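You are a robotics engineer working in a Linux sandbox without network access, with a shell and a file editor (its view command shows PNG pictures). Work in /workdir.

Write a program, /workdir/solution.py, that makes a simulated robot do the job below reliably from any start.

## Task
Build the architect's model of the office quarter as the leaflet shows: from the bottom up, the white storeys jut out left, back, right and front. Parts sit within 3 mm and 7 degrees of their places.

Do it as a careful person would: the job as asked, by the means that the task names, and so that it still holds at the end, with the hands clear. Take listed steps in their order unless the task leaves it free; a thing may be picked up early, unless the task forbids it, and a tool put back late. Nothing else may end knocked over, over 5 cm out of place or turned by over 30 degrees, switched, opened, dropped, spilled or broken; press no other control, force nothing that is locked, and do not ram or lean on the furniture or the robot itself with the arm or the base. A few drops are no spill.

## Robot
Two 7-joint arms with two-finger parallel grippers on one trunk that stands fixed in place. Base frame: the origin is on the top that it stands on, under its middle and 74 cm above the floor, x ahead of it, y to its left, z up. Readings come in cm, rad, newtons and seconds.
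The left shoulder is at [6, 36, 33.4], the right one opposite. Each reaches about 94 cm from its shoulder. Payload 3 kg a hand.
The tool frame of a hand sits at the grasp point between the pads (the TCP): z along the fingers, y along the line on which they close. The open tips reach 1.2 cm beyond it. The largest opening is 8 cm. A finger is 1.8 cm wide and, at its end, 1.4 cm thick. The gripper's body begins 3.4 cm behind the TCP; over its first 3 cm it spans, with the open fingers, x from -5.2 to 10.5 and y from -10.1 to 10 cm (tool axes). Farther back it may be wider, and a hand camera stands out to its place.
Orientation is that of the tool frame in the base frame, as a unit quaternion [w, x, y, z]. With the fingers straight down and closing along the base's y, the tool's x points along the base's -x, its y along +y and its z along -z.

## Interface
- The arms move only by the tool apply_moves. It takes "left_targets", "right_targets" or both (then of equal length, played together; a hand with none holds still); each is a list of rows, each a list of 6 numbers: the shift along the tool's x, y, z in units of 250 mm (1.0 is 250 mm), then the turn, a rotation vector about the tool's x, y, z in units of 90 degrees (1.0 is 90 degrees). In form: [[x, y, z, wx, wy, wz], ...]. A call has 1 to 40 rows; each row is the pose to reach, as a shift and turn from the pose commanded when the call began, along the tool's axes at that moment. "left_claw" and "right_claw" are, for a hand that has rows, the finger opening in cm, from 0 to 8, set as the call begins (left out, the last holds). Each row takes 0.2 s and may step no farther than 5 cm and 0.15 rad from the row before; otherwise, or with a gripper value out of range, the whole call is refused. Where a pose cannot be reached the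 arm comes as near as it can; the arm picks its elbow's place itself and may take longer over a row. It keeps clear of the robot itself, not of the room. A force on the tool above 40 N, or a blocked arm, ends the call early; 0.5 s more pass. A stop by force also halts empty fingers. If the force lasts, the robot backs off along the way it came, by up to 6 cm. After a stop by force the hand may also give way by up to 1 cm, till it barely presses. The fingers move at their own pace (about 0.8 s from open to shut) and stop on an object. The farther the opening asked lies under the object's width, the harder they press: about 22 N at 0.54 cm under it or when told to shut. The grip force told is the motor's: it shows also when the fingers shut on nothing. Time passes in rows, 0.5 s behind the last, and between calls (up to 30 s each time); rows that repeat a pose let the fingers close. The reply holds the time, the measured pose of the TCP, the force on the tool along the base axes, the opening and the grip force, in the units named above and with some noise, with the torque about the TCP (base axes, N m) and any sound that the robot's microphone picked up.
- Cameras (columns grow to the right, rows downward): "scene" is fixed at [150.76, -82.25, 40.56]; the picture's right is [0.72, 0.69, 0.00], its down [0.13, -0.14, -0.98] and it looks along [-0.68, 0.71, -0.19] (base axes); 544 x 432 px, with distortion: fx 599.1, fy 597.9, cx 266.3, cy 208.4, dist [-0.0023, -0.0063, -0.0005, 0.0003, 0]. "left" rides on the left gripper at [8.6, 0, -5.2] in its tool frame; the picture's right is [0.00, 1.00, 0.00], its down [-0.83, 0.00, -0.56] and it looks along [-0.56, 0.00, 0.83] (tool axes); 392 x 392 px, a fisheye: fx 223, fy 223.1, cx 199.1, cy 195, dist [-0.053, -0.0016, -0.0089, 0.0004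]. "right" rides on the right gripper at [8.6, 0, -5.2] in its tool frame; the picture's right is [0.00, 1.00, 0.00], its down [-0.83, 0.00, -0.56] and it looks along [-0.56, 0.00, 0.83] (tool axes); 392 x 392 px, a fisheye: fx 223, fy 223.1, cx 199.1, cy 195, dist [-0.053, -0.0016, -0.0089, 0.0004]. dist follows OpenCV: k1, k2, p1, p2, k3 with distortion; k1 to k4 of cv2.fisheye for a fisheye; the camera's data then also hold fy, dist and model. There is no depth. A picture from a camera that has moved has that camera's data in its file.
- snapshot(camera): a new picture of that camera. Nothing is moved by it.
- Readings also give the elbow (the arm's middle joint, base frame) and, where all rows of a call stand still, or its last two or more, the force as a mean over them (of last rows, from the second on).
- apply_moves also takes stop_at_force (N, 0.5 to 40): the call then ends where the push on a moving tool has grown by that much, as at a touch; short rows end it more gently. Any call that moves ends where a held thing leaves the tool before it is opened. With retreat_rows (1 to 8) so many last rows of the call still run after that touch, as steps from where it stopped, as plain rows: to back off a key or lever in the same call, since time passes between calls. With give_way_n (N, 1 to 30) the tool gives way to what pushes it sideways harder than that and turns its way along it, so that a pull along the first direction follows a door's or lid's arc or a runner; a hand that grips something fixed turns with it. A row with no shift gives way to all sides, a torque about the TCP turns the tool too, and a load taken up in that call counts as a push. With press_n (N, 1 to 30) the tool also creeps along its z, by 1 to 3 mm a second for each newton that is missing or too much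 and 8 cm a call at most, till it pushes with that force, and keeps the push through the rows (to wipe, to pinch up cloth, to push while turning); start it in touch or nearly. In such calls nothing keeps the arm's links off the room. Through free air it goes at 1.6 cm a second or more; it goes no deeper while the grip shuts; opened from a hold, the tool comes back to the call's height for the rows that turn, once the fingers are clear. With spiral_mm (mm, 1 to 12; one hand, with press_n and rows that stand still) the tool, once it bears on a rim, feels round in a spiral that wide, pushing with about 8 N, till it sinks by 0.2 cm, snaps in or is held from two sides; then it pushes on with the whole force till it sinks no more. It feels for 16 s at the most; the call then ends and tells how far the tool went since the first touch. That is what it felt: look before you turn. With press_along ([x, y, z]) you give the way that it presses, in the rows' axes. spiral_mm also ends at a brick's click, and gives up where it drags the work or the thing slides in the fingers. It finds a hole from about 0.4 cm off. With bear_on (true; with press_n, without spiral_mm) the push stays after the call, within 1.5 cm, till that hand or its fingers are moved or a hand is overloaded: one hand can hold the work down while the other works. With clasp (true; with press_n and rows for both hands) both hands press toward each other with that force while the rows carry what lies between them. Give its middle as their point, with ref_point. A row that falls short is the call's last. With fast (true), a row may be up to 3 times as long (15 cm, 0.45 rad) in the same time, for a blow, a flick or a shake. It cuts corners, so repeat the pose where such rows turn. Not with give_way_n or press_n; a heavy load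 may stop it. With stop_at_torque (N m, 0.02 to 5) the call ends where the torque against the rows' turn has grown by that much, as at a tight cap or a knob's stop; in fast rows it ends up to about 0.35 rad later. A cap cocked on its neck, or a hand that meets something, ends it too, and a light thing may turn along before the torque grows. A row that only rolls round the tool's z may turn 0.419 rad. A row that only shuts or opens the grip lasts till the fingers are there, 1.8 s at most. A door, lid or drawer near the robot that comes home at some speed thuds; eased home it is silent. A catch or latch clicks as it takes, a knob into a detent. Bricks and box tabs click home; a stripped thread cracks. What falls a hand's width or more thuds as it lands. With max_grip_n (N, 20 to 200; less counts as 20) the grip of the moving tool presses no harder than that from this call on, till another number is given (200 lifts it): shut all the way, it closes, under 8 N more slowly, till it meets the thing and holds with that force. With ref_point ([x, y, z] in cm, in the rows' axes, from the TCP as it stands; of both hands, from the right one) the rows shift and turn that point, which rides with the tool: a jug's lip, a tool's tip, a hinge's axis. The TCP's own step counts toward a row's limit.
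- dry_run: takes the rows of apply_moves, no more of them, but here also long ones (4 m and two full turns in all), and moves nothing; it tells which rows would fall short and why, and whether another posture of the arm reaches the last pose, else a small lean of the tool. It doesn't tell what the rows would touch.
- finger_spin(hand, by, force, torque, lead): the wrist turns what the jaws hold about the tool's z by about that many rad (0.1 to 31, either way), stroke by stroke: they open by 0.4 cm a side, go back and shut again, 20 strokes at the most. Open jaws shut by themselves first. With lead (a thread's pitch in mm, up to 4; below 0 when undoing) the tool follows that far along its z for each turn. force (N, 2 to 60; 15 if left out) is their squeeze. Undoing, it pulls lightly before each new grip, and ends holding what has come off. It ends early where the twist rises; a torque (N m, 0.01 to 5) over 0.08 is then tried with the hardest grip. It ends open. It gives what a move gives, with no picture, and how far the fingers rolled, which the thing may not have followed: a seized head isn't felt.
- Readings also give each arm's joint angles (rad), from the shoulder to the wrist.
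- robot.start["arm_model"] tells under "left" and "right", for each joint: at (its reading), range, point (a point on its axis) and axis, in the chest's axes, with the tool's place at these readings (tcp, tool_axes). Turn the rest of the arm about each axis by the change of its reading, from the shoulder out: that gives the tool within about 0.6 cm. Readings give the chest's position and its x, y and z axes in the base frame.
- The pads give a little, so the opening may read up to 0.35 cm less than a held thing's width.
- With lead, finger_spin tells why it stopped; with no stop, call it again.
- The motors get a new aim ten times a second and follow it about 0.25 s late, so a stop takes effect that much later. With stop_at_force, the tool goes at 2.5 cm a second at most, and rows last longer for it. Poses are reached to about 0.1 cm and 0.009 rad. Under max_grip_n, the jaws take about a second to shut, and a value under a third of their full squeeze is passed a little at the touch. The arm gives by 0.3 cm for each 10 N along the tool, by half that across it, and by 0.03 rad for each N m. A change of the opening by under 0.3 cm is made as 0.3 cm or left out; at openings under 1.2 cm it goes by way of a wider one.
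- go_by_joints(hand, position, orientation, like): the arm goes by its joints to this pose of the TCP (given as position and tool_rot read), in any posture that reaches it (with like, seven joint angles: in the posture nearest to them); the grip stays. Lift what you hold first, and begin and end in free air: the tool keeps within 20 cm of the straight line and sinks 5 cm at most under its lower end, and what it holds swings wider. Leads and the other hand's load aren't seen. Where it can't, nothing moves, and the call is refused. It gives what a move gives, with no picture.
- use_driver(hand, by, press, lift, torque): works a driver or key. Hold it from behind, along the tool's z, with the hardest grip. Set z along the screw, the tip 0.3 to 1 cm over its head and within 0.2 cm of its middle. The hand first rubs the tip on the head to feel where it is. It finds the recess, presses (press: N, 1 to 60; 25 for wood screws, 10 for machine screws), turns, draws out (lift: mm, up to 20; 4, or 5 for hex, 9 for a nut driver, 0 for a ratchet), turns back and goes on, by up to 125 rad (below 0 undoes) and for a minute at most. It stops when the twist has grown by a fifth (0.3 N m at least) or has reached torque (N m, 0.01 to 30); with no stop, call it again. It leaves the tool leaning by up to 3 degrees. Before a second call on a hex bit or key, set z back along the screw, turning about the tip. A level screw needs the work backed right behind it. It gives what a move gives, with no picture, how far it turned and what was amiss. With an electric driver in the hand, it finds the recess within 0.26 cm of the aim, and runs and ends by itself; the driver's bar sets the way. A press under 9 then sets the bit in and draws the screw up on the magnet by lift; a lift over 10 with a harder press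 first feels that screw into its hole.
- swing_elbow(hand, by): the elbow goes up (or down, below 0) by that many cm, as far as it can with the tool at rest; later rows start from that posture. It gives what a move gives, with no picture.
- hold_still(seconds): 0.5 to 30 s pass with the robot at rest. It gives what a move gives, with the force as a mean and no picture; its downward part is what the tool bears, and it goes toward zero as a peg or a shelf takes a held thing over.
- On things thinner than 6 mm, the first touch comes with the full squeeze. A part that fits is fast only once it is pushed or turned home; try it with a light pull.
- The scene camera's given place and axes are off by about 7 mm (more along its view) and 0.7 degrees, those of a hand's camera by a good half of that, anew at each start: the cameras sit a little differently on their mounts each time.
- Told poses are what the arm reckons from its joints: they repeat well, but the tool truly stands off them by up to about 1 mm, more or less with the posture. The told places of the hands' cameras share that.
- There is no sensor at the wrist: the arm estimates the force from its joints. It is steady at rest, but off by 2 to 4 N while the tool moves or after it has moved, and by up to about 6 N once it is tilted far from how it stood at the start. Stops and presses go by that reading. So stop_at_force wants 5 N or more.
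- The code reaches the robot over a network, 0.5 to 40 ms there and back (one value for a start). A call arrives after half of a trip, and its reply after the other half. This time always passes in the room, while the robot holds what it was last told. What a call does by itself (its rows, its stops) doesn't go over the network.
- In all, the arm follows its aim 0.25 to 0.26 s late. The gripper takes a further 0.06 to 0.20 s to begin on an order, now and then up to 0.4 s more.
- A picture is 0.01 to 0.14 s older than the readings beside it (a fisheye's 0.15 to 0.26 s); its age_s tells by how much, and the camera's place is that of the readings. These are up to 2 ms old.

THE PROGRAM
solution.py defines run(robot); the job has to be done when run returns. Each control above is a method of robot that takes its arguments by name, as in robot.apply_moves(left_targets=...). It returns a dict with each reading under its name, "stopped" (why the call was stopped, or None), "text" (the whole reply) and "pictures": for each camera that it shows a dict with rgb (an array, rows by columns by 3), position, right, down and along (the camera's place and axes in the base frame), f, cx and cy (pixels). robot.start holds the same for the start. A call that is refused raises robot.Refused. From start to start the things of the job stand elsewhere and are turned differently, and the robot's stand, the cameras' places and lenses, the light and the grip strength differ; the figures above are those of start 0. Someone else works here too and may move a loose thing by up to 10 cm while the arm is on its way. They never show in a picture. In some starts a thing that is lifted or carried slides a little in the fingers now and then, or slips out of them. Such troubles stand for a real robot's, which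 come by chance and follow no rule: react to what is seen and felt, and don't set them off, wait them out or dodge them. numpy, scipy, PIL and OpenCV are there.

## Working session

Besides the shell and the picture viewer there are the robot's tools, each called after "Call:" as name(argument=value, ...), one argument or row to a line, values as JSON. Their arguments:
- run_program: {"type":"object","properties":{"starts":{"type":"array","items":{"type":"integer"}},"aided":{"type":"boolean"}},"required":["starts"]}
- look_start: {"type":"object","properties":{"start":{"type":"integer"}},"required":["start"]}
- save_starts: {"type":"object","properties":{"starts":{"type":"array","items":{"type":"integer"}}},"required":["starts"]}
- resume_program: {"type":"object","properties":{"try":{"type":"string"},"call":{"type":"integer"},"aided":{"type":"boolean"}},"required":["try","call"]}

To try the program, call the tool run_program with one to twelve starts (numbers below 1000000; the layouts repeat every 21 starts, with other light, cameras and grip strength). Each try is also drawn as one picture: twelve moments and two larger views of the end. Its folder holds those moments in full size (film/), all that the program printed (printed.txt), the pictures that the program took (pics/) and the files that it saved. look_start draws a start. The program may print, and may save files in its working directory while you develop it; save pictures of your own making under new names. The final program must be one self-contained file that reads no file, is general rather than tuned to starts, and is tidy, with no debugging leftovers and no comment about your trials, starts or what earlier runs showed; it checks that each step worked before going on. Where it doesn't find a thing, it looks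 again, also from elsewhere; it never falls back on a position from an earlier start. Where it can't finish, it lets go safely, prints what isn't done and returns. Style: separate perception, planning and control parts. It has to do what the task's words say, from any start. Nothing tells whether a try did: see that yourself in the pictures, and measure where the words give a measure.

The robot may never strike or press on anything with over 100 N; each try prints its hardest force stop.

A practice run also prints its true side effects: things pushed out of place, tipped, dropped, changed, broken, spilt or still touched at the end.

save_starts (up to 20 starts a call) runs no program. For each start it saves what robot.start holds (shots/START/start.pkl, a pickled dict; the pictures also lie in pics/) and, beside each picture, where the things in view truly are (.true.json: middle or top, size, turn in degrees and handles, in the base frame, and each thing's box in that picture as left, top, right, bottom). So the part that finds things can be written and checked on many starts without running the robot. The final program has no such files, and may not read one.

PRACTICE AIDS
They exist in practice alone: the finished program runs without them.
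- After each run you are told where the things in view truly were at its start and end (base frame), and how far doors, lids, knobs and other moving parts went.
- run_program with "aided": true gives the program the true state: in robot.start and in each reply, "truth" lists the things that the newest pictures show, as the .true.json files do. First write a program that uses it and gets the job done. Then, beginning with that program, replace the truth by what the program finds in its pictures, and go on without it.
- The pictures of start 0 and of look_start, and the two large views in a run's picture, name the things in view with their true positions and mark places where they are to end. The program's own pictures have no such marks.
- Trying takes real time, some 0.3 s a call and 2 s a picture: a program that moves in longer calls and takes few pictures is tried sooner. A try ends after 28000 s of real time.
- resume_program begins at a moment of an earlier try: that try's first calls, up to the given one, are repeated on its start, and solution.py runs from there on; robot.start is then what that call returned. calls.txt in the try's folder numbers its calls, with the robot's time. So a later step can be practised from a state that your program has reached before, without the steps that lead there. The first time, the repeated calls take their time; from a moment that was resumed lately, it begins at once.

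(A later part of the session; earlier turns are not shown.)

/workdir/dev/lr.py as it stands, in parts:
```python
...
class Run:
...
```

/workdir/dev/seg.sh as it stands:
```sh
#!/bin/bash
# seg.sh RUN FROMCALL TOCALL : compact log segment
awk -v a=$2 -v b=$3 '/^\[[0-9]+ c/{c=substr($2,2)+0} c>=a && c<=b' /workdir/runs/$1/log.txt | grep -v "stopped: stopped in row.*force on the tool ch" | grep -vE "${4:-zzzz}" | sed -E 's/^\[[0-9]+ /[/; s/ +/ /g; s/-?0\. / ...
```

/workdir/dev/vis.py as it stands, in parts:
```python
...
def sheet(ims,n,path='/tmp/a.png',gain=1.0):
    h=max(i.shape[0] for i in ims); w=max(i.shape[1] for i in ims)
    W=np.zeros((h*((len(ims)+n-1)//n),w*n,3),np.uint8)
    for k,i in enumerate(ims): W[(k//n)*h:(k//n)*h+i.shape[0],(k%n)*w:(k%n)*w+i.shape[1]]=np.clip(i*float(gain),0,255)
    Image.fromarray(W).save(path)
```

Call:
run_program(
  starts=[56,57,52,58,60,49,50,42,45,46,51,53],
  aided=true,
)

```text
start 56: the program ran to its end; ended at 1256 s after 563 calls; force stops 0; side effects: none; picture: runs/017_start56/film.png
truly, at the start (base frame, cm): site plinth middle [48.9, 12.0, 2.2], turned 90.0 degrees; lobby block middle [65.3, -7.9, 2.4], turned 95.0 degrees; jutting storey middle [65.6, -19.1, 2.5], turned 90.0 degrees; jutting storey middle [57.6, -19.3, 2.5], turned -90.0 degrees; jutting storey middle [57.0, -7.9, 2.5], turned 90.0 degrees; jutting storey middle [47.3, -22.5, 2.5], turned -67.0 degrees; roof garden middle [48.7, -8.0, 2.1], turned 82.0 degrees; tower top middle [36.4, -20.4, 1.8], turned -5.0 degrees; spire middle [73.3, 23.1, 0.7], turned 90.0 degrees; wing floor middle [68.2, 46.9, 2.3], turned -145.0 degrees; wing floor middle [57.1, 42.5, 2.3], turned 86.0 degrees; solar roof middle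 [47.2, 44.2, 1.7], turned -45.0 degrees; round hall middle [50.1, 28.6, 2.4], turned -20.0 degrees; dome middle [57.3, 28.5, 2.4], turned 178.0 degrees; footbridge middle [39.7, 39.5, 2.6], turned -93.0 degrees; model tree middle [68.2, 0.5, 2.0], turned 33.0 degrees
truly, at the end (base frame, cm): site plinth middle [49.0, 12.0, 2.2], turned 90.0 degrees; lobby block middle [45.5, 6.0, 4.2], turned -180.0 degrees; jutting storey middle [45.5, 7.3, 11.3], turned 90.0 degrees; jutting storey middle [46.9, 6.0, 13.6], turned 0.0 degrees; jutting storey middle [44.2, 6.0, 8.9], turned -180.0 degrees; jutting storey middle [45.5, 4.7, 6.5], turned -90.0 degrees; roof garden middle [45.6, 5.9, 15.6], turned 90.0 degrees; tower top middle [45.6, 5.9, 17.3], turned 1.0 degrees; spire middle [45.6, 5.9, 20.4], turned 102.0 degrees; wing floor middle [43.0, 18.7, 4.1], turned 90.0 degrees; wing floor middle [43.0, 18.7, 6.1], turned -90.0 degrees; solar roof middle [42.9, 18.8, 7.5], turned -90.0 degrees; round hall middle [54.4, 19.8, 4.2], turned 90.0 degrees; dome middle [54.4, 19.7, 6.4], turned -139.0 degrees; footbridge middle [54.0, 12.0, 3.3], turned 90.0 degrees; model tree middle [52.4, 2.0, 4.1], turned -162.0 degrees
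tree 3: it does not sit right.
tree 3: it does not sit right.
spire: the spire is not where it was.
The model is built.
4034 s, 563 calls, 157 pictures

start 57: the program ran to its end; ended at 1013 s after 457 calls; force stops 0; side effects: none; picture: runs/017_start57/film.png
truly, at the start (base frame, cm): site plinth middle [51.4, 9.2, 2.2], turned -91.0 degrees; lobby block middle [67.4, -9.2, 2.4], turned 103.0 degrees; jutting storey middle [67.1, -20.2, 2.5], turned 93.0 degrees; jutting storey middle [59.1, -20.8, 2.5], turned -87.0 degrees; jutting storey middle [58.0, -9.4, 2.5], turned 93.0 degrees; jutting storey middle [50.9, -21.2, 2.5], turned 96.0 degrees; roof garden middle [49.7, -10.0, 2.1], turned 85.0 degrees; tower top middle [39.5, -16.9, 2.1], turned -18.0 degrees; spire middle [74.1, 21.7, 0.7], turned 92.0 degrees; wing floor middle [66.8, 41.8, 2.3], turned -47.0 degrees; wing floor middle [55.2, 40.9, 2.3], turned 89.0 degrees; solar roof middle [49.0, 43.9, 1.7], turned 92.0 degrees; round hall middle [66.9, 30.8, 2.4], turned -7.0 degrees; dome middle [51.5, 27.0, 2.4], turned -84.0 degrees; footbridge middle [41.4, 44.3, 2.6], turned 103.0 degrees; model tree middle [68.2, -2.5, 2.1], turned 166.0 degrees
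truly, at the end (base frame, cm): site plinth middle [51.4, 9.2, 2.2], turned -91.0 degrees; lobby block middle [55.1, 15.2, 4.2], turned 179.0 degrees; jutting storey middle [53.7, 15.1, 13.6], turned 179.0 degrees; jutting storey middle [55.0, 13.8, 11.3], turned -91.0 degrees; jutting storey middle [55.1, 16.4, 6.5], turned 89.0 degrees; jutting storey middle [56.4, 15.1, 8.9], turned -1.0 degrees; roof garden middle [55.1, 15.1, 15.6], turned 179.0 degrees; tower top middle [55.1, 15.0, 17.3], turned -1.0 degrees; spire middle [55.1, 15.0, 20.4], turned -75.0 degrees; wing floor middle [57.3, 2.2, 4.1], turned -91.0 degrees; wing floor middle [57.3, 2.3, 6.1], turned 89.0 degrees; solar roof middle [57.3, 2.3, 7.5], turned -91.0 degrees; round hall middle [45.8, 1.5, 4.2], turned -48.0 degrees; dome middle [45.9, 1.5, 6.4], turned -122.0 degrees; footbridge middle [46.5, 9.3, 3.3], turned -91.0 degrees; model tree middle [44.2, 15.1, 4.1], turned -153.0 degrees
upper wing floor: the tree is not where it was.
tree 1: it does not sit right.
The model is built.
3210 s, 457 calls, 129 pictures

start 52: the program ran to its end; ended at 1114 s after 496 calls; force stops 0; side effects: none; picture: runs/017_start52/film.png
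truly, at the start (base frame, cm): site plinth middle [47.6, 9.3, 2.2], turned -3.0 degrees; lobby block middle [69.4, -7.4, 2.4], turned -115.0 degrees; jutting storey middle [65.5, -18.3, 2.5], turned 90.0 degrees; jutting storey middle [57.5, -18.4, 2.5], turned -90.0 degrees; jutting storey middle [58.6, -7.4, 2.5], turned 96.0 degrees; jutting storey middle [49.2, -18.2, 2.5], turned 93.0 degrees; roof garden middle [48.7, -7.0, 2.1], turned 82.0 degrees; tower top middle [36.3, -10.9, 1.8], turned 139.0 degrees; spire middle [61.1, 2.7, 2.2], turned 55.0 degrees; wing floor middle [66.3, 41.3, 2.3], turned -161.0 degrees; wing floor middle [57.6, 43.4, 2.3], turned 86.0 degrees; solar roof middle [47.4, 45.9, 1.7], turned -163.0 degrees; round hall middle [65.2, 32.4, 2.4], turned 90.0 degrees; dome middle [51.7, 27.9, 2.4], turned 124.0 degrees; footbridge middle [39.2, 30.2, 2.6], turned -44.0 degrees; model tree middle [68.2, -0.4, 2.0], turned 131.0 degrees
truly, at the end (base frame, cm): site plinth middle [47.6, 9.3, 2.2], turned -3.0 degrees; lobby block middle [41.8, 13.1, 4.2], turned 177.0 degrees; jutting storey middle [41.8, 11.8, 13.6], turned -93.0 degrees; jutting storey middle [43.2, 13.1, 11.3], turned -3.0 degrees; jutting storey middle [40.6, 13.2, 6.5], turned 177.0 degrees; jutting storey middle [41.9, 14.4, 8.9], turned 87.0 degrees; roof garden middle [41.9, 13.1, 15.6], turned 87.0 degrees; tower top middle [41.9, 13.0, 17.3], turned 177.0 degrees; spire middle [41.9, 13.0, 20.4], turned 24.0 degrees; wing floor middle [54.8, 14.9, 4.1], turned 177.0 degrees; wing floor middle [54.8, 14.9, 6.1], turned -3.0 degrees; solar roof middle [54.8, 14.9, 7.5], turned 177.0 degrees; round hall middle [55.1, 3.4, 4.2], turned 48.0 degrees; dome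 middle [55.2, 3.4, 6.4], turned 116.0 degrees; footbridge middle [47.4, 4.3, 3.3], turned 177.0 degrees; model tree middle [41.5, 2.2, 4.1], turned -64.0 degrees
tree 2: it does not sit right.
The model is built.
3486 s, 496 calls, 136 pictures

start 58: the program ran to its end; ended at 1147 s after 484 calls; force stops 0; side effects: none; picture: runs/017_start58/film.png
truly, at the start (base frame, cm): site plinth middle [48.3, 15.4, 2.2], turned 90.0 degrees; lobby block middle [69.4, 2.4, 2.2], turned -89.0 degrees; jutting storey middle [66.3, -14.7, 2.5], turned -23.0 degrees; jutting storey middle [56.8, -15.9, 2.5], turned -90.0 degrees; jutting storey middle [56.3, -4.5, 2.5], turned 90.0 degrees; jutting storey middle [48.5, -15.8, 2.5], turned 93.0 degrees; roof garden middle [48.0, -4.6, 2.1], turned 82.0 degrees; tower top middle [39.9, -22.3, 1.9], turned 114.0 degrees; spire middle [60.1, 13.2, 2.1], turned -107.0 degrees; wing floor middle [67.0, 49.9, 2.3], turned -14.0 degrees; wing floor middle [56.7, 45.9, 2.3], turned 86.0 degrees; solar roof middle [48.4, 45.9, 1.7], turned 95.0 degrees; round hall middle [64.4, 34.9, 2.4], turned 90.0 degrees; dome middle [49.6, 35.7, 2.4], turned -79.0 degrees; footbridge middle [42.7, 38.0, 2.6], turned 96.0 degrees; model tree middle [62.3, 4.1, 2.3], turned -134.0 degrees
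truly, at the end (base frame, cm): site plinth middle [48.4, 15.4, 2.2], turned 90.0 degrees; lobby block middle [44.9, 9.4, 4.2], turned 0.0 degrees; jutting storey middle [44.9, 8.1, 6.5], turned -90.0 degrees; jutting storey middle [46.2, 9.4, 13.6], turned 0.0 degrees; jutting storey middle [43.6, 9.5, 8.9], turned 180.0 degrees; jutting storey middle [44.9, 10.8, 11.3], turned 90.0 degrees; roof garden middle [45.0, 9.4, 15.6], turned 90.0 degrees; tower top middle [45.0, 9.3, 17.3], turned 0.0 degrees; spire middle [45.0, 9.3, 20.4], turned -120.0 degrees; wing floor middle [42.4, 22.2, 6.1], turned -90.0 degrees; wing floor middle [42.4, 22.2, 4.1], turned -90.0 degrees; solar roof middle [42.5, 22.2, 7.5], turned -91.0 degrees; round hall middle [53.9, 23.2, 4.2], turned 11.0 degrees; dome middle [53.9, 23.1, 6.4], turned -97.0 degrees; footbridge middle [53.4, 15.4, 3.3], turned 90.0 degrees; model tree middle [55.7, 9.5, 4.1], turned -79.0 degrees
tree 3: the tree is not where it was.
The model is built.
3441 s, 484 calls, 137 pictures

start 60: the program ran to its end; ended at 1034 s after 468 calls; force stops 0; side effects: none; picture: runs/017_start60/film.png
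truly, at the start (base frame, cm): site plinth middle [49.0, 12.8, 2.2], turned 90.0 degrees; lobby block middle [68.0, -6.2, 2.4], turned 141.0 degrees; jutting storey middle [67.3, -19.9, 2.5], turned -174.0 degrees; jutting storey middle [57.5, -18.5, 2.5], turned -90.0 degrees; jutting storey middle [57.0, -7.1, 2.5], turned 90.0 degrees; jutting storey middle [49.2, -18.4, 2.5], turned 93.0 degrees; roof garden middle [48.7, -7.2, 2.1], turned 82.0 degrees; tower top middle [40.3, -21.2, 2.1], turned -77.0 degrees; spire middle [69.4, 10.7, 3.7], turned -131.0 degrees; wing floor middle [69.4, 49.6, 2.2], turned -122.0 degrees; wing floor middle [57.3, 43.3, 2.3], turned 86.0 degrees; solar roof middle [49.4, 41.4, 1.7], turned 116.0 degrees; round hall middle [65.0, 32.3, 2.4], turned 90.0 degrees; dome middle [49.3, 30.0, 2.4], turned -50.0 degrees; footbridge middle [41.6, 40.0, 2.6], turned -78.0 degrees; model tree middle [70.5, 6.6, 2.5], turned 174.0 degrees
truly, at the end (base frame, cm): site plinth middle [49.0, 12.8, 2.2], turned 90.0 degrees; lobby block middle [45.6, 6.8, 4.2], turned 180.0 degrees; jutting storey middle [45.6, 5.6, 6.5], turned -90.0 degrees; jutting storey middle [46.9, 6.9, 13.6], turned 1.0 degrees; jutting storey middle [44.3, 6.9, 8.9], turned 180.0 degrees; jutting storey middle [45.6, 8.2, 11.3], turned 90.0 degrees; roof garden middle [45.6, 6.8, 15.6], turned 90.0 degrees; tower top middle [45.6, 6.8, 17.3], turned 0.0 degrees; spire middle [45.6, 6.8, 20.4], turned -152.0 degrees; wing floor middle [43.1, 19.6, 6.1], turned 90.0 degrees; wing floor middle [43.1, 19.6, 4.1], turned -90.0 degrees; solar roof middle [43.0, 19.6, 7.5], turned 90.0 degrees; round hall middle [54.5, 20.6, 4.2], turned 71.0 degrees; dome middle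 [54.5, 20.6, 6.4], turned 51.0 degrees; footbridge middle [54.0, 12.8, 3.3], turned -90.0 degrees; model tree middle [48.6, 19.8, 4.1], turned 1.0 degrees
The model is built.
3247 s, 468 calls, 127 pictures

start 49: the program ran to its end; ended at 1584 s after 654 calls; force stops 0; side effects: none; picture: runs/017_start49/film.png
truly, at the start (base frame, cm): site plinth middle [49.0, 12.8, 2.2], turned 90.0 degrees; lobby block middle [65.3, -7.2, 2.4], turned 95.0 degrees; jutting storey middle [65.5, -18.4, 2.5], turned 90.0 degrees; jutting storey middle [57.5, -18.5, 2.5], turned -90.0 degrees; jutting storey middle [57.0, -7.1, 2.5], turned 90.0 degrees; jutting storey middle [48.9, -22.2, 2.5], turned -124.0 degrees; roof garden middle [47.6, -12.7, 2.1], turned 133.0 degrees; tower top middle [33.7, -14.7, 1.2], turned 12.0 degrees; spire middle [71.9, 7.3, 0.6], turned -103.0 degrees; wing floor middle [65.5, 43.3, 2.3], turned 93.0 degrees; wing floor middle [57.3, 43.3, 2.3], turned 86.0 degrees; solar roof middle [48.0, 49.7, 1.7], turned -117.0 degrees; round hall middle [70.4, 25.5, 2.1], turned 120.0 degrees; dome middle [70.6, 12.8, 2.1], turned 174.0 degrees; footbridge middle [39.6, 35.7, 2.6], turned -18.0 degrees; model tree middle [68.0, 17.3, 2.3], turned 132.0 degrees
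truly, at the end (base frame, cm): site plinth middle [49.1, 12.7, 2.2], turned 90.0 degrees; lobby block middle [45.6, 6.7, 4.2], turned 180.0 degrees; jutting storey middle [56.3, 38.1, 2.3], turned -150.0 degrees; jutting storey middle [45.7, 8.0, 11.3], turned 89.0 degrees; jutting storey middle [44.4, 6.7, 8.9], turned 180.0 degrees; jutting storey middle [45.6, 5.4, 6.5], turned -90.0 degrees; roof garden middle [47.6, -12.7, 2.1], turned 133.0 degrees; tower top middle [33.7, -14.7, 1.2], turned 12.0 degrees; spire middle [72.1, 7.3, 0.6], turned -103.0 degrees; wing floor middle [43.2, 19.4, 6.1], turned 90.0 degrees; wing floor middle [43.1, 19.5, 4.1], turned -90.0 degrees; solar roof middle [43.2, 19.4, 7.5], turned 90.0 degrees; round hall middle [54.6, 20.5, 4.2], turned 91.0 degrees; dome middle [54.6, 20.4, 6.4], turned -171.0 degrees; footbridge middle [54.0, 12.7, 3.3], turned -90.0 degrees; model tree middle [56.6, 6.9, 4.1], turned 93.0 degrees
storey jutting front: it does not sit right.
storey jutting front: it does not sit right.
storey jutting front: the storey jutting front would not go home.
tree 3: it does not sit right.
 "solution.py", line 2076, in travel
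    stopped = self.play(arm, tools + (tools[-1:] or [arm.tool]) * 2, opening)
  File "solution.py", line 2063, in play
    stopped = self.command("apply_moves", **{f"{arm.side}_targets": rows.tolist()}, **options)
  File "solution.py", line 2045, in command
    reply = getattr(self.robot, name)(**arguments)
  File "solution.py", line 2694, in f
    if DBG['calls'] > 800 or time.time() - DBG['t0'] > 6300: raise RuntimeError('debug limit')
                                                             ^^^^^^^^^^^^^^^^^^^^^^^^^^^^^^^^^
RuntimeError: debug limit

6313 s, 655 calls, 174 pictures

start 50: the program ran to its end; ended at 1180 s after 514 calls; force stops 0; side effects: none; picture: runs/017_start50/film.png
truly, at the start (base frame, cm): site plinth middle [44.1, 18.5, 2.2], turned 91.0 degrees; lobby block middle [64.5, 4.0, 2.4], turned 168.0 degrees; jutting storey middle [61.1, -12.4, 2.5], turned 91.0 degrees; jutting storey middle [53.1, -12.6, 2.5], turned -89.0 degrees; jutting storey middle [52.5, -1.2, 2.5], turned 91.0 degrees; jutting storey middle [43.7, -15.1, 2.5], turned -10.0 degrees; roof garden middle [44.2, -1.5, 2.1], turned 83.0 degrees; tower top middle [35.0, -16.6, 2.1], turned 73.0 degrees; spire middle [60.6, 48.6, 3.7], turned 169.0 degrees; wing floor middle [58.3, 55.5, 2.3], turned -93.0 degrees; wing floor middle [51.9, 49.1, 2.3], turned 87.0 degrees; solar roof middle [43.6, 49.0, 1.7], turned 96.0 degrees; round hall middle [60.3, 43.1, 2.4], turned 33.0 degrees; dome middle [47.9, 38.0, 2.4], turned -2.0 degrees; footbridge middle [29.2, 37.0, 1.0], turned 89.0 degrees; model tree middle [57.0, 12.5, 2.1], turned 173.0 degrees
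truly, at the end (base frame, cm): site plinth middle [44.1, 18.5, 2.2], turned 91.0 degrees; lobby block middle [40.8, 12.5, 4.2], turned -89.0 degrees; jutting storey middle [40.8, 13.8, 11.3], turned 91.0 degrees; jutting storey middle [40.8, 11.2, 6.5], turned -89.0 degrees; jutting storey middle [39.5, 12.5, 8.9], turned -179.0 degrees; jutting storey middle [42.1, 12.5, 13.6], turned 1.0 degrees; roof garden middle [40.8, 12.4, 15.6], turned 91.0 degrees; tower top middle [40.8, 12.4, 17.3], turned 91.0 degrees; spire middle [40.8, 12.4, 20.4], turned 134.0 degrees; wing floor middle [38.1, 25.2, 6.1], turned -89.0 degrees; wing floor middle [38.0, 25.2, 4.1], turned 91.0 degrees; solar roof middle [38.1, 25.2, 7.5], turned -89.0 degrees; round hall middle [49.5, 26.4, 4.2], turned 71.0 degrees; dome middle [49.5, 26.3, 6.4], turned -2.0 degrees; footbridge middle [49.2, 18.6, 3.3], turned 91.0 degrees; model tree middle [51.6, 12.9, 4.1], turned -29.0 degrees
round hall: the tree is not where it was.
tree 3: the tree is not where it was.
The model is built.
3514 s, 514 calls, 148 pictures

start 42: the program ran to its end; ended at 1204 s after 552 calls; force stops 0; side effects: none; picture: runs/017_start42/film.png
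truly, at the start (base frame, cm): site plinth middle [49.0, 12.8, 2.2], turned 90.0 degrees; lobby block middle [65.9, -5.8, 2.4], turned 25.0 degrees; jutting storey middle [65.5, -18.4, 2.5], turned 90.0 degrees; jutting storey middle [57.3, -16.1, 2.5], turned -7.0 degrees; jutting storey middle [57.0, -7.1, 2.5], turned 90.0 degrees; jutting storey middle [49.2, -18.4, 2.5], turned 93.0 degrees; roof garden middle [48.7, -7.2, 2.1], turned 82.0 degrees; tower top middle [36.8, -15.0, 1.9], turned -68.0 degrees; spire middle [69.9, 3.8, 2.8], turned -36.0 degrees; wing floor middle [67.2, 45.2, 2.3], turned -16.0 degrees; wing floor middle [57.0, 47.2, 2.3], turned 115.0 degrees; solar roof middle [49.0, 43.3, 1.7], turned 95.0 degrees; round hall middle [65.8, 33.5, 2.4], turned 160.0 degrees; dome middle [57.1, 30.5, 2.4], turned 161.0 degrees; footbridge middle [42.2, 39.7, 2.6], turned 76.0 degrees; model tree middle [55.5, -24.6, 2.5], turned -163.0 degrees
truly, at the end (base frame, cm): site plinth middle [49.0, 12.4, 2.2], turned 89.0 degrees; lobby block middle [45.5, 6.5, 4.2], turned 89.0 degrees; jutting storey middle [46.8, 6.5, 13.6], turned -1.0 degrees; jutting storey middle [45.5, 5.2, 6.5], turned -91.0 degrees; jutting storey middle [44.2, 6.5, 8.9], turned 179.0 degrees; jutting storey middle [45.5, 7.8, 11.3], turned 89.0 degrees; roof garden middle [45.5, 6.4, 15.6], turned -1.0 degrees; tower top middle [45.5, 6.4, 17.3], turned -1.0 degrees; spire middle [45.6, 6.4, 20.4], turned -44.0 degrees; wing floor middle [43.2, 19.3, 6.1], turned -91.0 degrees; wing floor middle [43.2, 19.3, 4.1], turned 89.0 degrees; solar roof middle [43.2, 19.3, 7.5], turned -91.0 degrees; round hall middle [54.6, 20.1, 4.2], turned 146.0 degrees; dome middle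 [54.6, 20.1, 6.4], turned 137.0 degrees; footbridge middle [54.0, 12.3, 3.3], turned -91.0 degrees; model tree middle [48.7, 19.4, 4.1], turned -6.0 degrees
tree 3: it does not sit right.
tree 3: it does not sit right.
storey jutting front: the storey is not where it was.
The model is built.
3931 s, 552 calls, 154 pictures

start 45: the program ran to its end; ended at 1085 s after 498 calls; force stops 0; side effects: none; picture: runs/017_start45/film.png
truly, at the start (base frame, cm): site plinth middle [49.4, 12.7, 2.2], turned 90.0 degrees; lobby block middle [65.8, -7.2, 2.4], turned 95.0 degrees; jutting storey middle [66.0, -18.4, 2.5], turned 90.0 degrees; jutting storey middle [58.0, -18.5, 2.5], turned -90.0 degrees; jutting storey middle [57.5, -7.1, 2.5], turned 90.0 degrees; jutting storey middle [49.8, -18.5, 2.5], turned 93.0 degrees; roof garden middle [49.9, -5.3, 2.1], turned -17.0 degrees; tower top middle [39.7, -4.5, 2.1], turned -157.0 degrees; spire middle [68.4, 22.1, 3.7], turned 168.0 degrees; wing floor middle [60.1, 47.9, 2.3], turned -58.0 degrees; wing floor middle [52.9, 36.9, 2.3], turned 4.0 degrees; solar roof middle [49.6, 49.9, 1.6], turned -77.0 degrees; round hall middle [65.3, 32.3, 2.4], turned 90.0 degrees; dome middle [57.4, 29.8, 2.4], turned 102.0 degrees; footbridge middle [39.3, 41.6, 2.6], turned 98.0 degrees; model tree middle [64.6, -1.1, 2.0], turned 54.0 degrees
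truly, at the end (base frame, cm): site plinth middle [49.3, 12.7, 2.2], turned 90.0 degrees; lobby block middle [45.9, 6.7, 4.2], turned 180.0 degrees; jutting storey middle [45.9, 8.1, 11.3], turned 90.0 degrees; jutting storey middle [45.9, 5.5, 6.5], turned -90.0 degrees; jutting storey middle [47.2, 6.8, 13.6], turned 1.0 degrees; jutting storey middle [44.6, 6.8, 8.9], turned -180.0 degrees; roof garden middle [45.9, 6.7, 15.6], turned -90.0 degrees; tower top middle [45.9, 6.7, 17.3], turned 0.0 degrees; spire middle [45.9, 6.7, 20.4], turned 137.0 degrees; wing floor middle [43.4, 19.4, 4.1], turned -90.0 degrees; wing floor middle [43.3, 19.5, 6.1], turned -90.0 degrees; solar roof middle [43.3, 19.5, 7.5], turned 90.0 degrees; round hall middle [54.9, 20.5, 4.2], turned 76.0 degrees; dome middle [54.9, 20.5, 6.4], turned 50.0 degrees; footbridge middle [54.3, 12.7, 3.3], turned -90.0 degrees; model tree middle [52.7, 2.7, 4.1], turned -30.0 degrees
The model is built.
3428 s, 498 calls, 135 pictures

start 46: the program ran to its end; ended at 1165 s after 526 calls; force stops 0; side effects: none; picture: runs/017_start46/film.png
truly, at the start (base frame, cm): site plinth middle [47.4, 16.1, 2.2], turned 89.0 degrees; lobby block middle [66.4, -3.1, 2.4], turned 174.0 degrees; jutting storey middle [63.4, -15.4, 2.5], turned 89.0 degrees; jutting storey middle [55.4, -15.4, 2.5], turned -91.0 degrees; jutting storey middle [55.1, -4.0, 2.5], turned 89.0 degrees; jutting storey middle [47.1, -15.1, 2.5], turned 92.0 degrees; roof garden middle [47.3, -6.6, 2.1], turned 0.0 degrees; tower top middle [40.1, -12.1, 2.1], turned 60.0 degrees; spire middle [67.1, 13.3, 3.7], turned -156.0 degrees; wing floor middle [65.1, 44.1, 2.3], turned 177.0 degrees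; wing floor middle [56.3, 46.4, 2.3], turned 85.0 degrees; solar roof middle [47.4, 45.1, 1.7], turned 45.0 degrees; round hall middle [63.8, 35.3, 2.4], turned 89.0 degrees; dome middle [55.3, 35.5, 2.4], turned 89.0 degrees; footbridge middle [38.0, 36.7, 2.2], turned -6.0 degrees; model tree middle [67.1, 8.2, 2.0], turned 169.0 degrees
truly, at the end (base frame, cm): site plinth middle [47.5, 16.1, 2.2], turned 89.0 degrees; lobby block middle [43.9, 10.2, 4.2], turned -91.0 degrees; jutting storey middle [42.7, 10.3, 8.9], turned 179.0 degrees; jutting storey middle [43.9, 8.9, 6.5], turned -91.0 degrees; jutting storey middle [45.2, 10.2, 13.6], turned -1.0 degrees; jutting storey middle [43.9, 11.5, 11.3], turned 89.0 degrees; roof garden middle [43.9, 10.2, 15.6], turned 89.0 degrees; tower top middle [43.9, 10.2, 17.3], turned 89.0 degrees; spire middle [43.9, 10.2, 20.4], turned 168.0 degrees; wing floor middle [41.6, 23.0, 4.1], turned 89.0 degrees; wing floor middle [41.7, 23.0, 6.1], turned -91.0 degrees; solar roof middle [41.6, 23.0, 7.5], turned -91.0 degrees; round hall middle [53.1, 23.8, 4.2], turned 128.0 degrees; dome middle [53.1, 23.8, 6.4], turned 66.0 degrees; footbridge middle [52.5, 16.0, 3.3], turned -91.0 degrees; model tree middle [50.6, 6.0, 4.1], turned -106.0 degrees
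round hall: the round hall slipped out of the fingers.
footbridge: the footbridge slipped out of the fingers.
The model is built.
3654 s, 526 calls, 144 pictures

start 51: the program ran to its end; ended at 1356 s after 599 calls; force stops 0; side effects: none; picture: runs/017_start51/film.png
truly, at the start (base frame, cm): site plinth middle [49.2, 8.1, 2.2], turned 88.0 degrees; lobby block middle [67.6, -13.4, 2.4], turned 179.0 degrees; jutting storey middle [64.4, -23.8, 2.5], turned 88.0 degrees; jutting storey middle [56.5, -22.3, 2.5], turned 71.0 degrees; jutting storey middle [56.4, -12.2, 2.5], turned 88.0 degrees; jutting storey middle [48.2, -23.1, 2.5], turned 91.0 degrees; roof garden middle [48.1, -11.9, 2.1], turned 80.0 degrees; tower top middle [38.7, -11.3, 2.1], turned 150.0 degrees; spire middle [63.0, 5.7, 3.7], turned 40.0 degrees; wing floor middle [67.0, 41.8, 2.3], turned -63.0 degrees; wing floor middle [58.7, 38.2, 2.3], turned 84.0 degrees; solar roof middle [51.8, 38.5, 1.7], turned -89.0 degrees; round hall middle [66.0, 26.9, 2.4], turned 88.0 degrees; dome middle [58.5, 26.5, 2.4], turned -155.0 degrees; footbridge middle [40.7, 30.8, 2.6], turned -65.0 degrees; model tree middle [73.7, -0.9, 1.1], turned 90.0 degrees
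truly, at the end (base frame, cm): site plinth middle [49.3, 7.9, 2.2], turned 88.0 degrees; lobby block middle [45.5, 2.1, 4.2], turned -92.0 degrees; jutting storey middle [45.5, 0.8, 6.5], turned -92.0 degrees; jutting storey middle [45.6, 3.3, 11.3], turned 88.0 degrees; jutting storey middle [44.3, 2.1, 8.9], turned 177.0 degrees; jutting storey middle [46.9, 2.0, 13.6], turned -3.0 degrees; roof garden middle [45.6, 2.1, 15.6], turned 88.0 degrees; tower top middle [45.6, 2.1, 17.3], turned -92.0 degrees; spire middle [45.6, 2.1, 20.4], turned -7.0 degrees; wing floor middle [43.6, 14.9, 4.1], turned -92.0 degrees; wing floor middle [43.6, 14.9, 6.1], turned -92.0 degrees; solar roof middle [43.6, 14.9, 7.5], turned -92.0 degrees; round hall middle [55.1, 15.4, 4.2], turned 37.0 degrees; dome middle [55.1, 15.4, 6.4], turned -178.0 degrees; footbridge middle [54.3, 7.7, 3.3], turned -92.0 degrees; model tree middle [52.2, -2.2, 4.1], turned -18.0 degrees
tree 1: it does not sit right.
tree 1: it does not sit right.
tree 3: it does not sit right.
The model is built.
4292 s, 599 calls, 165 pictures

start 53: the program ran to its end; ended at 1110 s after 498 calls; force stops 0; side effects: none; picture: runs/017_start53/film.png
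truly, at the start (base frame, cm): site plinth middle [49.0, 12.8, 2.2], turned 90.0 degrees; lobby block middle [65.3, -7.2, 2.4], turned 95.0 degrees; jutting storey middle [65.5, -18.4, 2.5], turned 90.0 degrees; jutting storey middle [57.5, -18.5, 2.5], turned -90.0 degrees; jutting storey middle [57.0, -7.1, 2.5], turned 90.0 degrees; jutting storey middle [49.2, -18.4, 2.5], turned 93.0 degrees; roof garden middle [48.7, -7.2, 2.1], turned 82.0 degrees; tower top middle [37.0, -18.2, 2.0], turned 132.0 degrees; spire middle [70.2, 11.0, 2.8], turned -16.0 degrees; wing floor middle [70.0, 45.6, 2.2], turned 73.0 degrees; wing floor middle [57.3, 43.3, 2.3], turned 86.0 degrees; solar roof middle [47.6, 40.3, 1.7], turned -105.0 degrees; round hall middle [65.0, 32.3, 2.4], turned 90.0 degrees; dome middle [56.5, 32.3, 2.4], turned 90.0 degrees; footbridge middle [38.7, 38.7, 2.6], turned 85.0 degrees; model tree middle [62.4, 6.1, 2.0], turned -140.0 degrees
truly, at the end (base frame, cm): site plinth middle [49.0, 12.8, 2.2], turned 90.0 degrees; lobby block middle [45.6, 6.8, 4.2], turned -180.0 degrees; jutting storey middle [46.9, 6.9, 13.6], turned 0.0 degrees; jutting storey middle [45.6, 5.6, 6.5], turned -90.0 degrees; jutting storey middle [45.6, 8.2, 11.3], turned 90.0 degrees; jutting storey middle [44.3, 6.9, 8.9], turned -180.0 degrees; roof garden middle [45.6, 6.8, 15.6], turned 0.0 degrees; tower top middle [45.6, 6.8, 17.3], turned -90.0 degrees; spire middle [45.7, 6.8, 20.4], turned -21.0 degrees; wing floor middle [43.1, 19.6, 6.1], turned -90.0 degrees; wing floor middle [43.1, 19.6, 4.1], turned -90.0 degrees; solar roof middle [43.1, 19.5, 7.5], turned 90.0 degrees; round hall middle [54.6, 20.6, 4.2], turned 152.0 degrees; dome middle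 [54.6, 20.6, 6.4], turned 54.0 degrees; footbridge middle [54.0, 12.9, 3.3], turned -90.0 degrees; model tree middle [56.4, 7.0, 4.1], turned 1.0 degrees
round hall: the round hall is not where it was.
tree 2: it does not sit right.
The model is built.
3536 s, 498 calls, 137 pictures
```

```bash
cd /workdir; grep -n "==== step 14\|TROUBLE\|INSPECT\|==== check" runs/017_start49/log.txt | cut -c1-150
```

```text
431:[3097 c429 p115] ==== step 14 storey jutting front
464:[3437 c453 p120] INSPECT storey jutting front
469:[3481 c462 p123] INSPECT storey jutting right
480:[3749 c488 p133] ==== step 14 storey jutting front
512:[4172 c513 p138] INSPECT storey jutting front
518:[4207 c523 p141] INSPECT storey jutting right
523:[4242 c532 p144] ==== step 14 storey jutting front
582:[5436 c576 p149] TROUBLE the storey jutting front would not go home [45.61  6.94 12.12]
593:[5639 c594 p155] ==== check_model
608:[5769 c606 p159] INSPECT tree 3
619:[5951 c625 p166] INSPECT tree 4
649:[6291 c653 p174] ==== step 14 storey jutting front
```

```bash
cd /workdir; bash dev/seg.sh 017_start49 429 470 "track (tree|tower|roof|spire)" 200; bash dev/seg.sh 017_start49 532 556 "track (tree|tower|roof|spire)" 200
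```

```text
[c429 p115] plinth True 0.39 seen 179 [49.06 12.89 0.9 ] lean 0.0 yaw 89.9
[c429 p115] track storey score 0.55 (was 0.51) seen 63 moved [ 0.02 0.03 0.03 0.22 0.09 -0.07] truth d [-0.04 0.06 -0.01] tilt 0/0.2 dyaw 0.0
[c429 p115] confirm storey jutting right True [0.07 0.25]
[c429 p115] ==== step 14 storey jutting front
[c429 p115] PLAN storey cost 1.5 seats True 0.6s
 pick right c0.8 tcp [ 65.48 -18.33 2.59] lean 3 yaw 90 w5.0 o6.8 hold [1.3 0 1.53]
 drop right c0.7 tcp [46.85 6.9 13.63] lean 0 yaw 180 w5.0 o6.8 hold [1.3 0 1.53]
[c431 p116] track storey score 0.57 (was 0.47) seen 111 moved [ 0.05 -0.07 0 -0.4 -0.93 0.15] truth d [ 0.03 -0.01 0.11] tilt 0/1.6 dyaw -179.9
[c433 p116] feel False left to go [ 0 -0.04 0.01] F [ 0.4 0.6 -0.7] 
[c434 p116] closed True 5.02 21.2
[c437 p117] held storey score 0.36 moved(tool) [-0.03 0.01 0.01] [ 0.84 0.25 -0.02] truth d [0.07 0 0.11] tilt 1/0.9 dyaw 179.6
[c437 p117] plinth True 0.47 seen 187 [49.05 12.92 0.96] lean 0.0 yaw 89.9
[c437 p117] track storey score 0.23 (was 0.51) seen 48 moved [0 0.01 0 -0.1 -0.02 -1.74] truth d [-0.05 0.1 0.05] tilt 0/0.1 dyaw -1.6
[c439 p117] feel True left to go [-0.1 -0.02 -1.08] F [ 0 -0.6 -0.4] load [45.64 6.95 12.94] lean 0.3 yaw 0.1
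[c439 p117] lower 0.78 
[c440 p117] relieved (0.5,) F -1.8
[c441 p118] held storey score 0.36 moved(tool) [0 0.01 0 ] [ 0.1 -0.43 0.26] truth d [0.05 0.03 0.13] tilt 0/0.6 dyaw 179.9
[c441 p118] plinth True 0.48 seen 185 [49.04 12.91 0.95] lean 0.0 yaw 89.9
[c441 p118] track storey score 0.33 (was 0.51) seen 20 moved [ 0 0.01 0 -0.01 0.05 -0.38] truth d [-0.07 0.1 0.04] tilt 0/0.1 dyaw -2.1
[c443 p118] feel True left to go [-0.07 0.01 -1.07] F [ 0.2 -1.8 1.3] load [45.6 6.91 12.92] lean 0.4 yaw -0.1
[c443 p118] lower 0.77 
[c444 p118] relieved (0.5,) F -1.0
[c445 p119] held storey score 0.36 moved(tool) [ 0.01 0 -0.01] [-0.06 -0.36 0.09] truth d [-0.03 0.04 0.12] tilt 0/0.4 dyaw 179.8
[c445 p119] plinth True 0.46 seen 184 [49.02 12.94 0.97] lean 0.0 yaw 89.9
[c445 p119] track storey score 0.32 (was 0.51) seen 22 moved [ 0 0 0 -0.03 -0.06 0.3 ] truth d [-0.08 0.12 0.06] tilt 0/0.0 dyaw -1.8
[c447 p119] feel True left to go [ 0 0.06 -1.07] F [ 1.3 -2.2 -0.4] load [45.5 6.89 12.94] lean 0.2 yaw -0.2
[c449 p119] feel False left to go [-0.39 -0.26 -0.38] F [ 2.4 -5.1 18. ] load [46.13 7.64 11.84] lean 0.2 yaw -1.7
[c449 p119] lower -0.33 spiral
[c450 p119] relieved (0.0, array([-0., -0.])) F 5.7
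[c453 p120] plinth True 0.36 seen 193 [49.03 12.95 0.92] lean 0.0 yaw 89.9
[c453 p120] track storey score 0.16 (was 0.47) seen 112 moved [-0.06 -0.08 0 -0.11 -0.46 1.74] truth far
[c453 p120] confirm storey jutting front False [0.91 1.63]
[c453 p120] INSPECT storey jutting front
[c455 p120] elbow right [-0.17 -0.26 -0.01 2.44 -0.01 0.96 -1.75]
[c462 p123] plinth True 0.32 seen 482 [49.01 12.94 0.87] lean 0.0 yaw 89.9
[c462 p123] track storey score 0.07 (was 0.47) seen 422 moved [0 -0.03 0.01 0.26 0.19 1.36] truth far
[c462 p123] confirm storey jutting front False [0.91 1.63]
[c462 p123] INSPECT storey jutting right
[c469 p125] elbow left [-0.31 -0.22 0 2.39 0 0.97 -1.88]
[c532 p144] plinth True 0.41 seen 477 [49.12 12.9 0.88] lean 0.0 yaw 89.8
[c532 p144] track storey score 0.33 (was 0.51) seen 294 moved [ 0.24 -0.07 -0.05 0.25 0.34 0.22] truth d [ 0.02 0.03 -0.07] tilt 0/0.2 dyaw -0.5
[c532 p144] confirm storey jutting right True [0.12 0.7 ]
[c532 p144] ==== step 14 storey jutting front
[c532 p144] PLAN storey cost 0.9 seats True 0.7s
 pick left c0.4 tcp [46.19 6.34 14.36] lean 0 yaw -1 w5.0 o6.8 hold [1.3 0 1.53]
 drop left c0.4 tcp [46.95 6.92 13.61] lean 0 yaw -0 w5.0 o6.8 hold [1.3 0 1.53]
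[c535 p145] track storey score 0.40 (was 0.40) seen 110 moved [-0.04 0.02 0.03 0.1 -0.47 0.18] truth d [0.05 0.06 0.71] tilt 180/0.7 dyaw -179.7
[c537 p145] feel False left to go [0.02 0.02 0.03] F [-1.2 -0.3 1.4] 
[c538 p145] closed True 5.0 21.1
[c541 p146] held storey score 0.39 moved(tool) [ 0 0.02 -0.05] [-0.05 0.24 0.1 ] truth d [0.05 0.08 0.78] tilt 180/0.2 dyaw 179.6
[c541 p146] plinth True 0.39 seen 121 [49.09 12.97 0.9 ] lean 0.0 yaw 90.0
[c541 p146] track storey score 0.27 (was 0.51) seen 113 moved [-0.03 -0.02 0 0.05 -0.12 0.26] truth d [-0.02 0.17 -0.05] tilt 0/0.2 dyaw -0.1
[c543 p146] feel True left to go [-0.04 0.06 -1.09] F [-1.5 -0.8 2. ] load [45.66 6.92 12.9 ] lean 0.2 yaw 0.1
[c543 p146] lower 0.79 
[c544 p146] relieved (0.5,) F -0.5
[c545 p147] held storey score 0.39 moved(tool) [ 0 0 -0.01] [ 0.04 -0.09 0.2 ] truth d [-0.01 0.1 0.79] tilt 180/0.1 dyaw -179.9
[c545 p147] plinth True 0.37 seen 119 [49.09 12.95 0.93] lean 0.0 yaw 89.9
[c545 p147] track storey score 0.26 (was 0.51) seen 112 moved [0 0 0.01 0.05 0.1 0.04] truth d [-0.02 0.15 -0.02] tilt 0/0.3 dyaw -0.1
[c547 p147] feel True left to go [-0.06 0.05 -1.09] F [-1.2 -0.6 1.4] load [45.68 6.9 12.91] lean 0.2 yaw -0.4
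[c547 p147] lower 0.79 
[c548 p147] relieved (0.5,) F 0.1
[c549 p148] held storey score 0.38 moved(tool) [ 0 0 -0.] [ 0 -0.18 -0.09] truth d [0.02 0.1 0.83] tilt 180/0.3 dyaw 179.7
[c549 p148] plinth True 0.37 seen 115 [49.08 12.96 0.93] lean 0.0 yaw 90.0
[c549 p148] track storey score 0.26 (was 0.51) seen 112 moved [ 0.01 -0.01 0.01 0.09 0.1 0.09] truth d [-0.02 0.15 -0.01] tilt 0/0.4 dyaw 0.0
[c551 p148] feel True left to go [-0.02 -0.02 -1.1 ] F [-1.4 -1.3 2.3] load [45.63 6.97 12.94] lean 0.4 yaw 0.3
[c552 p148] lower 0.75 spiral
[c553 p148] relieved (0.5,) F -0.4
[c554 p149] held storey score 0.40 moved(tool) [ 0 0 -0.02] [0.02 0.61 0.08] truth d [0 0.07 0.83] tilt 179/0.9 dyaw -179.9
[c554 p149] plinth True 0.40 seen 117 [49.08 12.93 0.92] lean 0.0 yaw 90.0
[c554 p149] track storey score 0.24 (was 0.51) seen 111 moved [ 0.01 0.03 0.01 0.17 0.12 -0.66] truth d [-0.02 0.05 0 ] tilt 0/0.6 dyaw 0.4
[c556 p149] feel True left to go [0 0.06 -1.11] F [-0.8 -1.5 1.4] load [45.61 6.88 12.94] lean 0.2 yaw 0.1
```

```bash
cd /workdir; grep -n -A6 "find storey" runs/017_start49/log.txt | cut -c1-170 | head -20; sed -n '/^def make_storey/,/^def make_[a-z]*(/p' src/2_kit.py | head -30; cd dev; cat > t_x.py <<'EOF'
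from lr import *
r=Run('017_start49')
ims=[]
for n in (115,116,144,145):
    ims.append(cv2.resize(r.P[n]['pic']['rgb'],None,fx=2,fy=2,interpolation=cv2.INTER_CUBIC))
vis.sheet(ims,2)
EOF
python3 t_x.py
```

```text
41:[770 c93 p37] find storey 19.5s 
42-      0.51 [ 57.58 -17.13   1.01] lean 1.9 yaw -90.0 truth d [0.03 0.07 0.06] tilt 0/1.9 dyaw -0.0 
43-      0.47 [ 65.41 -17.01   1.08] lean 2.6 yaw -90.1 truth d [-0.02  0.07  0.11] tilt 0/2.6 dyaw 179.9 
44-      0.45 [57.09 -8.32  1.07] lean 2.7 yaw 90.0 truth d [0.02 0.1  0.1 ] tilt 0/2.7 dyaw -0.0 
45-      0.45 [ 49.56 -20.98   1.05] lean 2.4 yaw -123.7 truth d [-0.02  0.09  0.09] tilt 0/2.4 dyaw 0.3
46-[828 c96 p37]   elbow left [-0.31 -0.22  0.01  2.39 -0.    0.97 -1.87]
47-[871 c103 p40] look_closer 
--
476:[3625 c480 p130] find storey 33.0s 
477-      0.44 [55.88  7.11  6.09] lean 40.9 yaw -169.8 truth d [-0.38 -0.06  0.62] tilt 139/40.9 dyaw -179.8
478-[3749 c488 p133] look_closer 
479-      0.40 [55.81  7.12  6.09] lean 41.2 yaw -170.1 truth d [-0.46 -0.03  0.6 ] tilt 139/41.2 dyaw 179.9
480-[3749 c488 p133] ==== step 14 storey jutting front
481-[3750 c488 p133] PLAN storey cost 6.1 seats True 1.0s
482-      pick right c2.6 tcp [55.71  7.09  8.43] lean 11 yaw -170 w5.0 o6.8 hold [-1.47  0.    1.83]
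def make_storey():
    return make_block("storey", (7.6, 5, 2.4), "white", 1, windows=(2.4, 2, "glass"), jut=2.6).finish()


def make_lobby():
```

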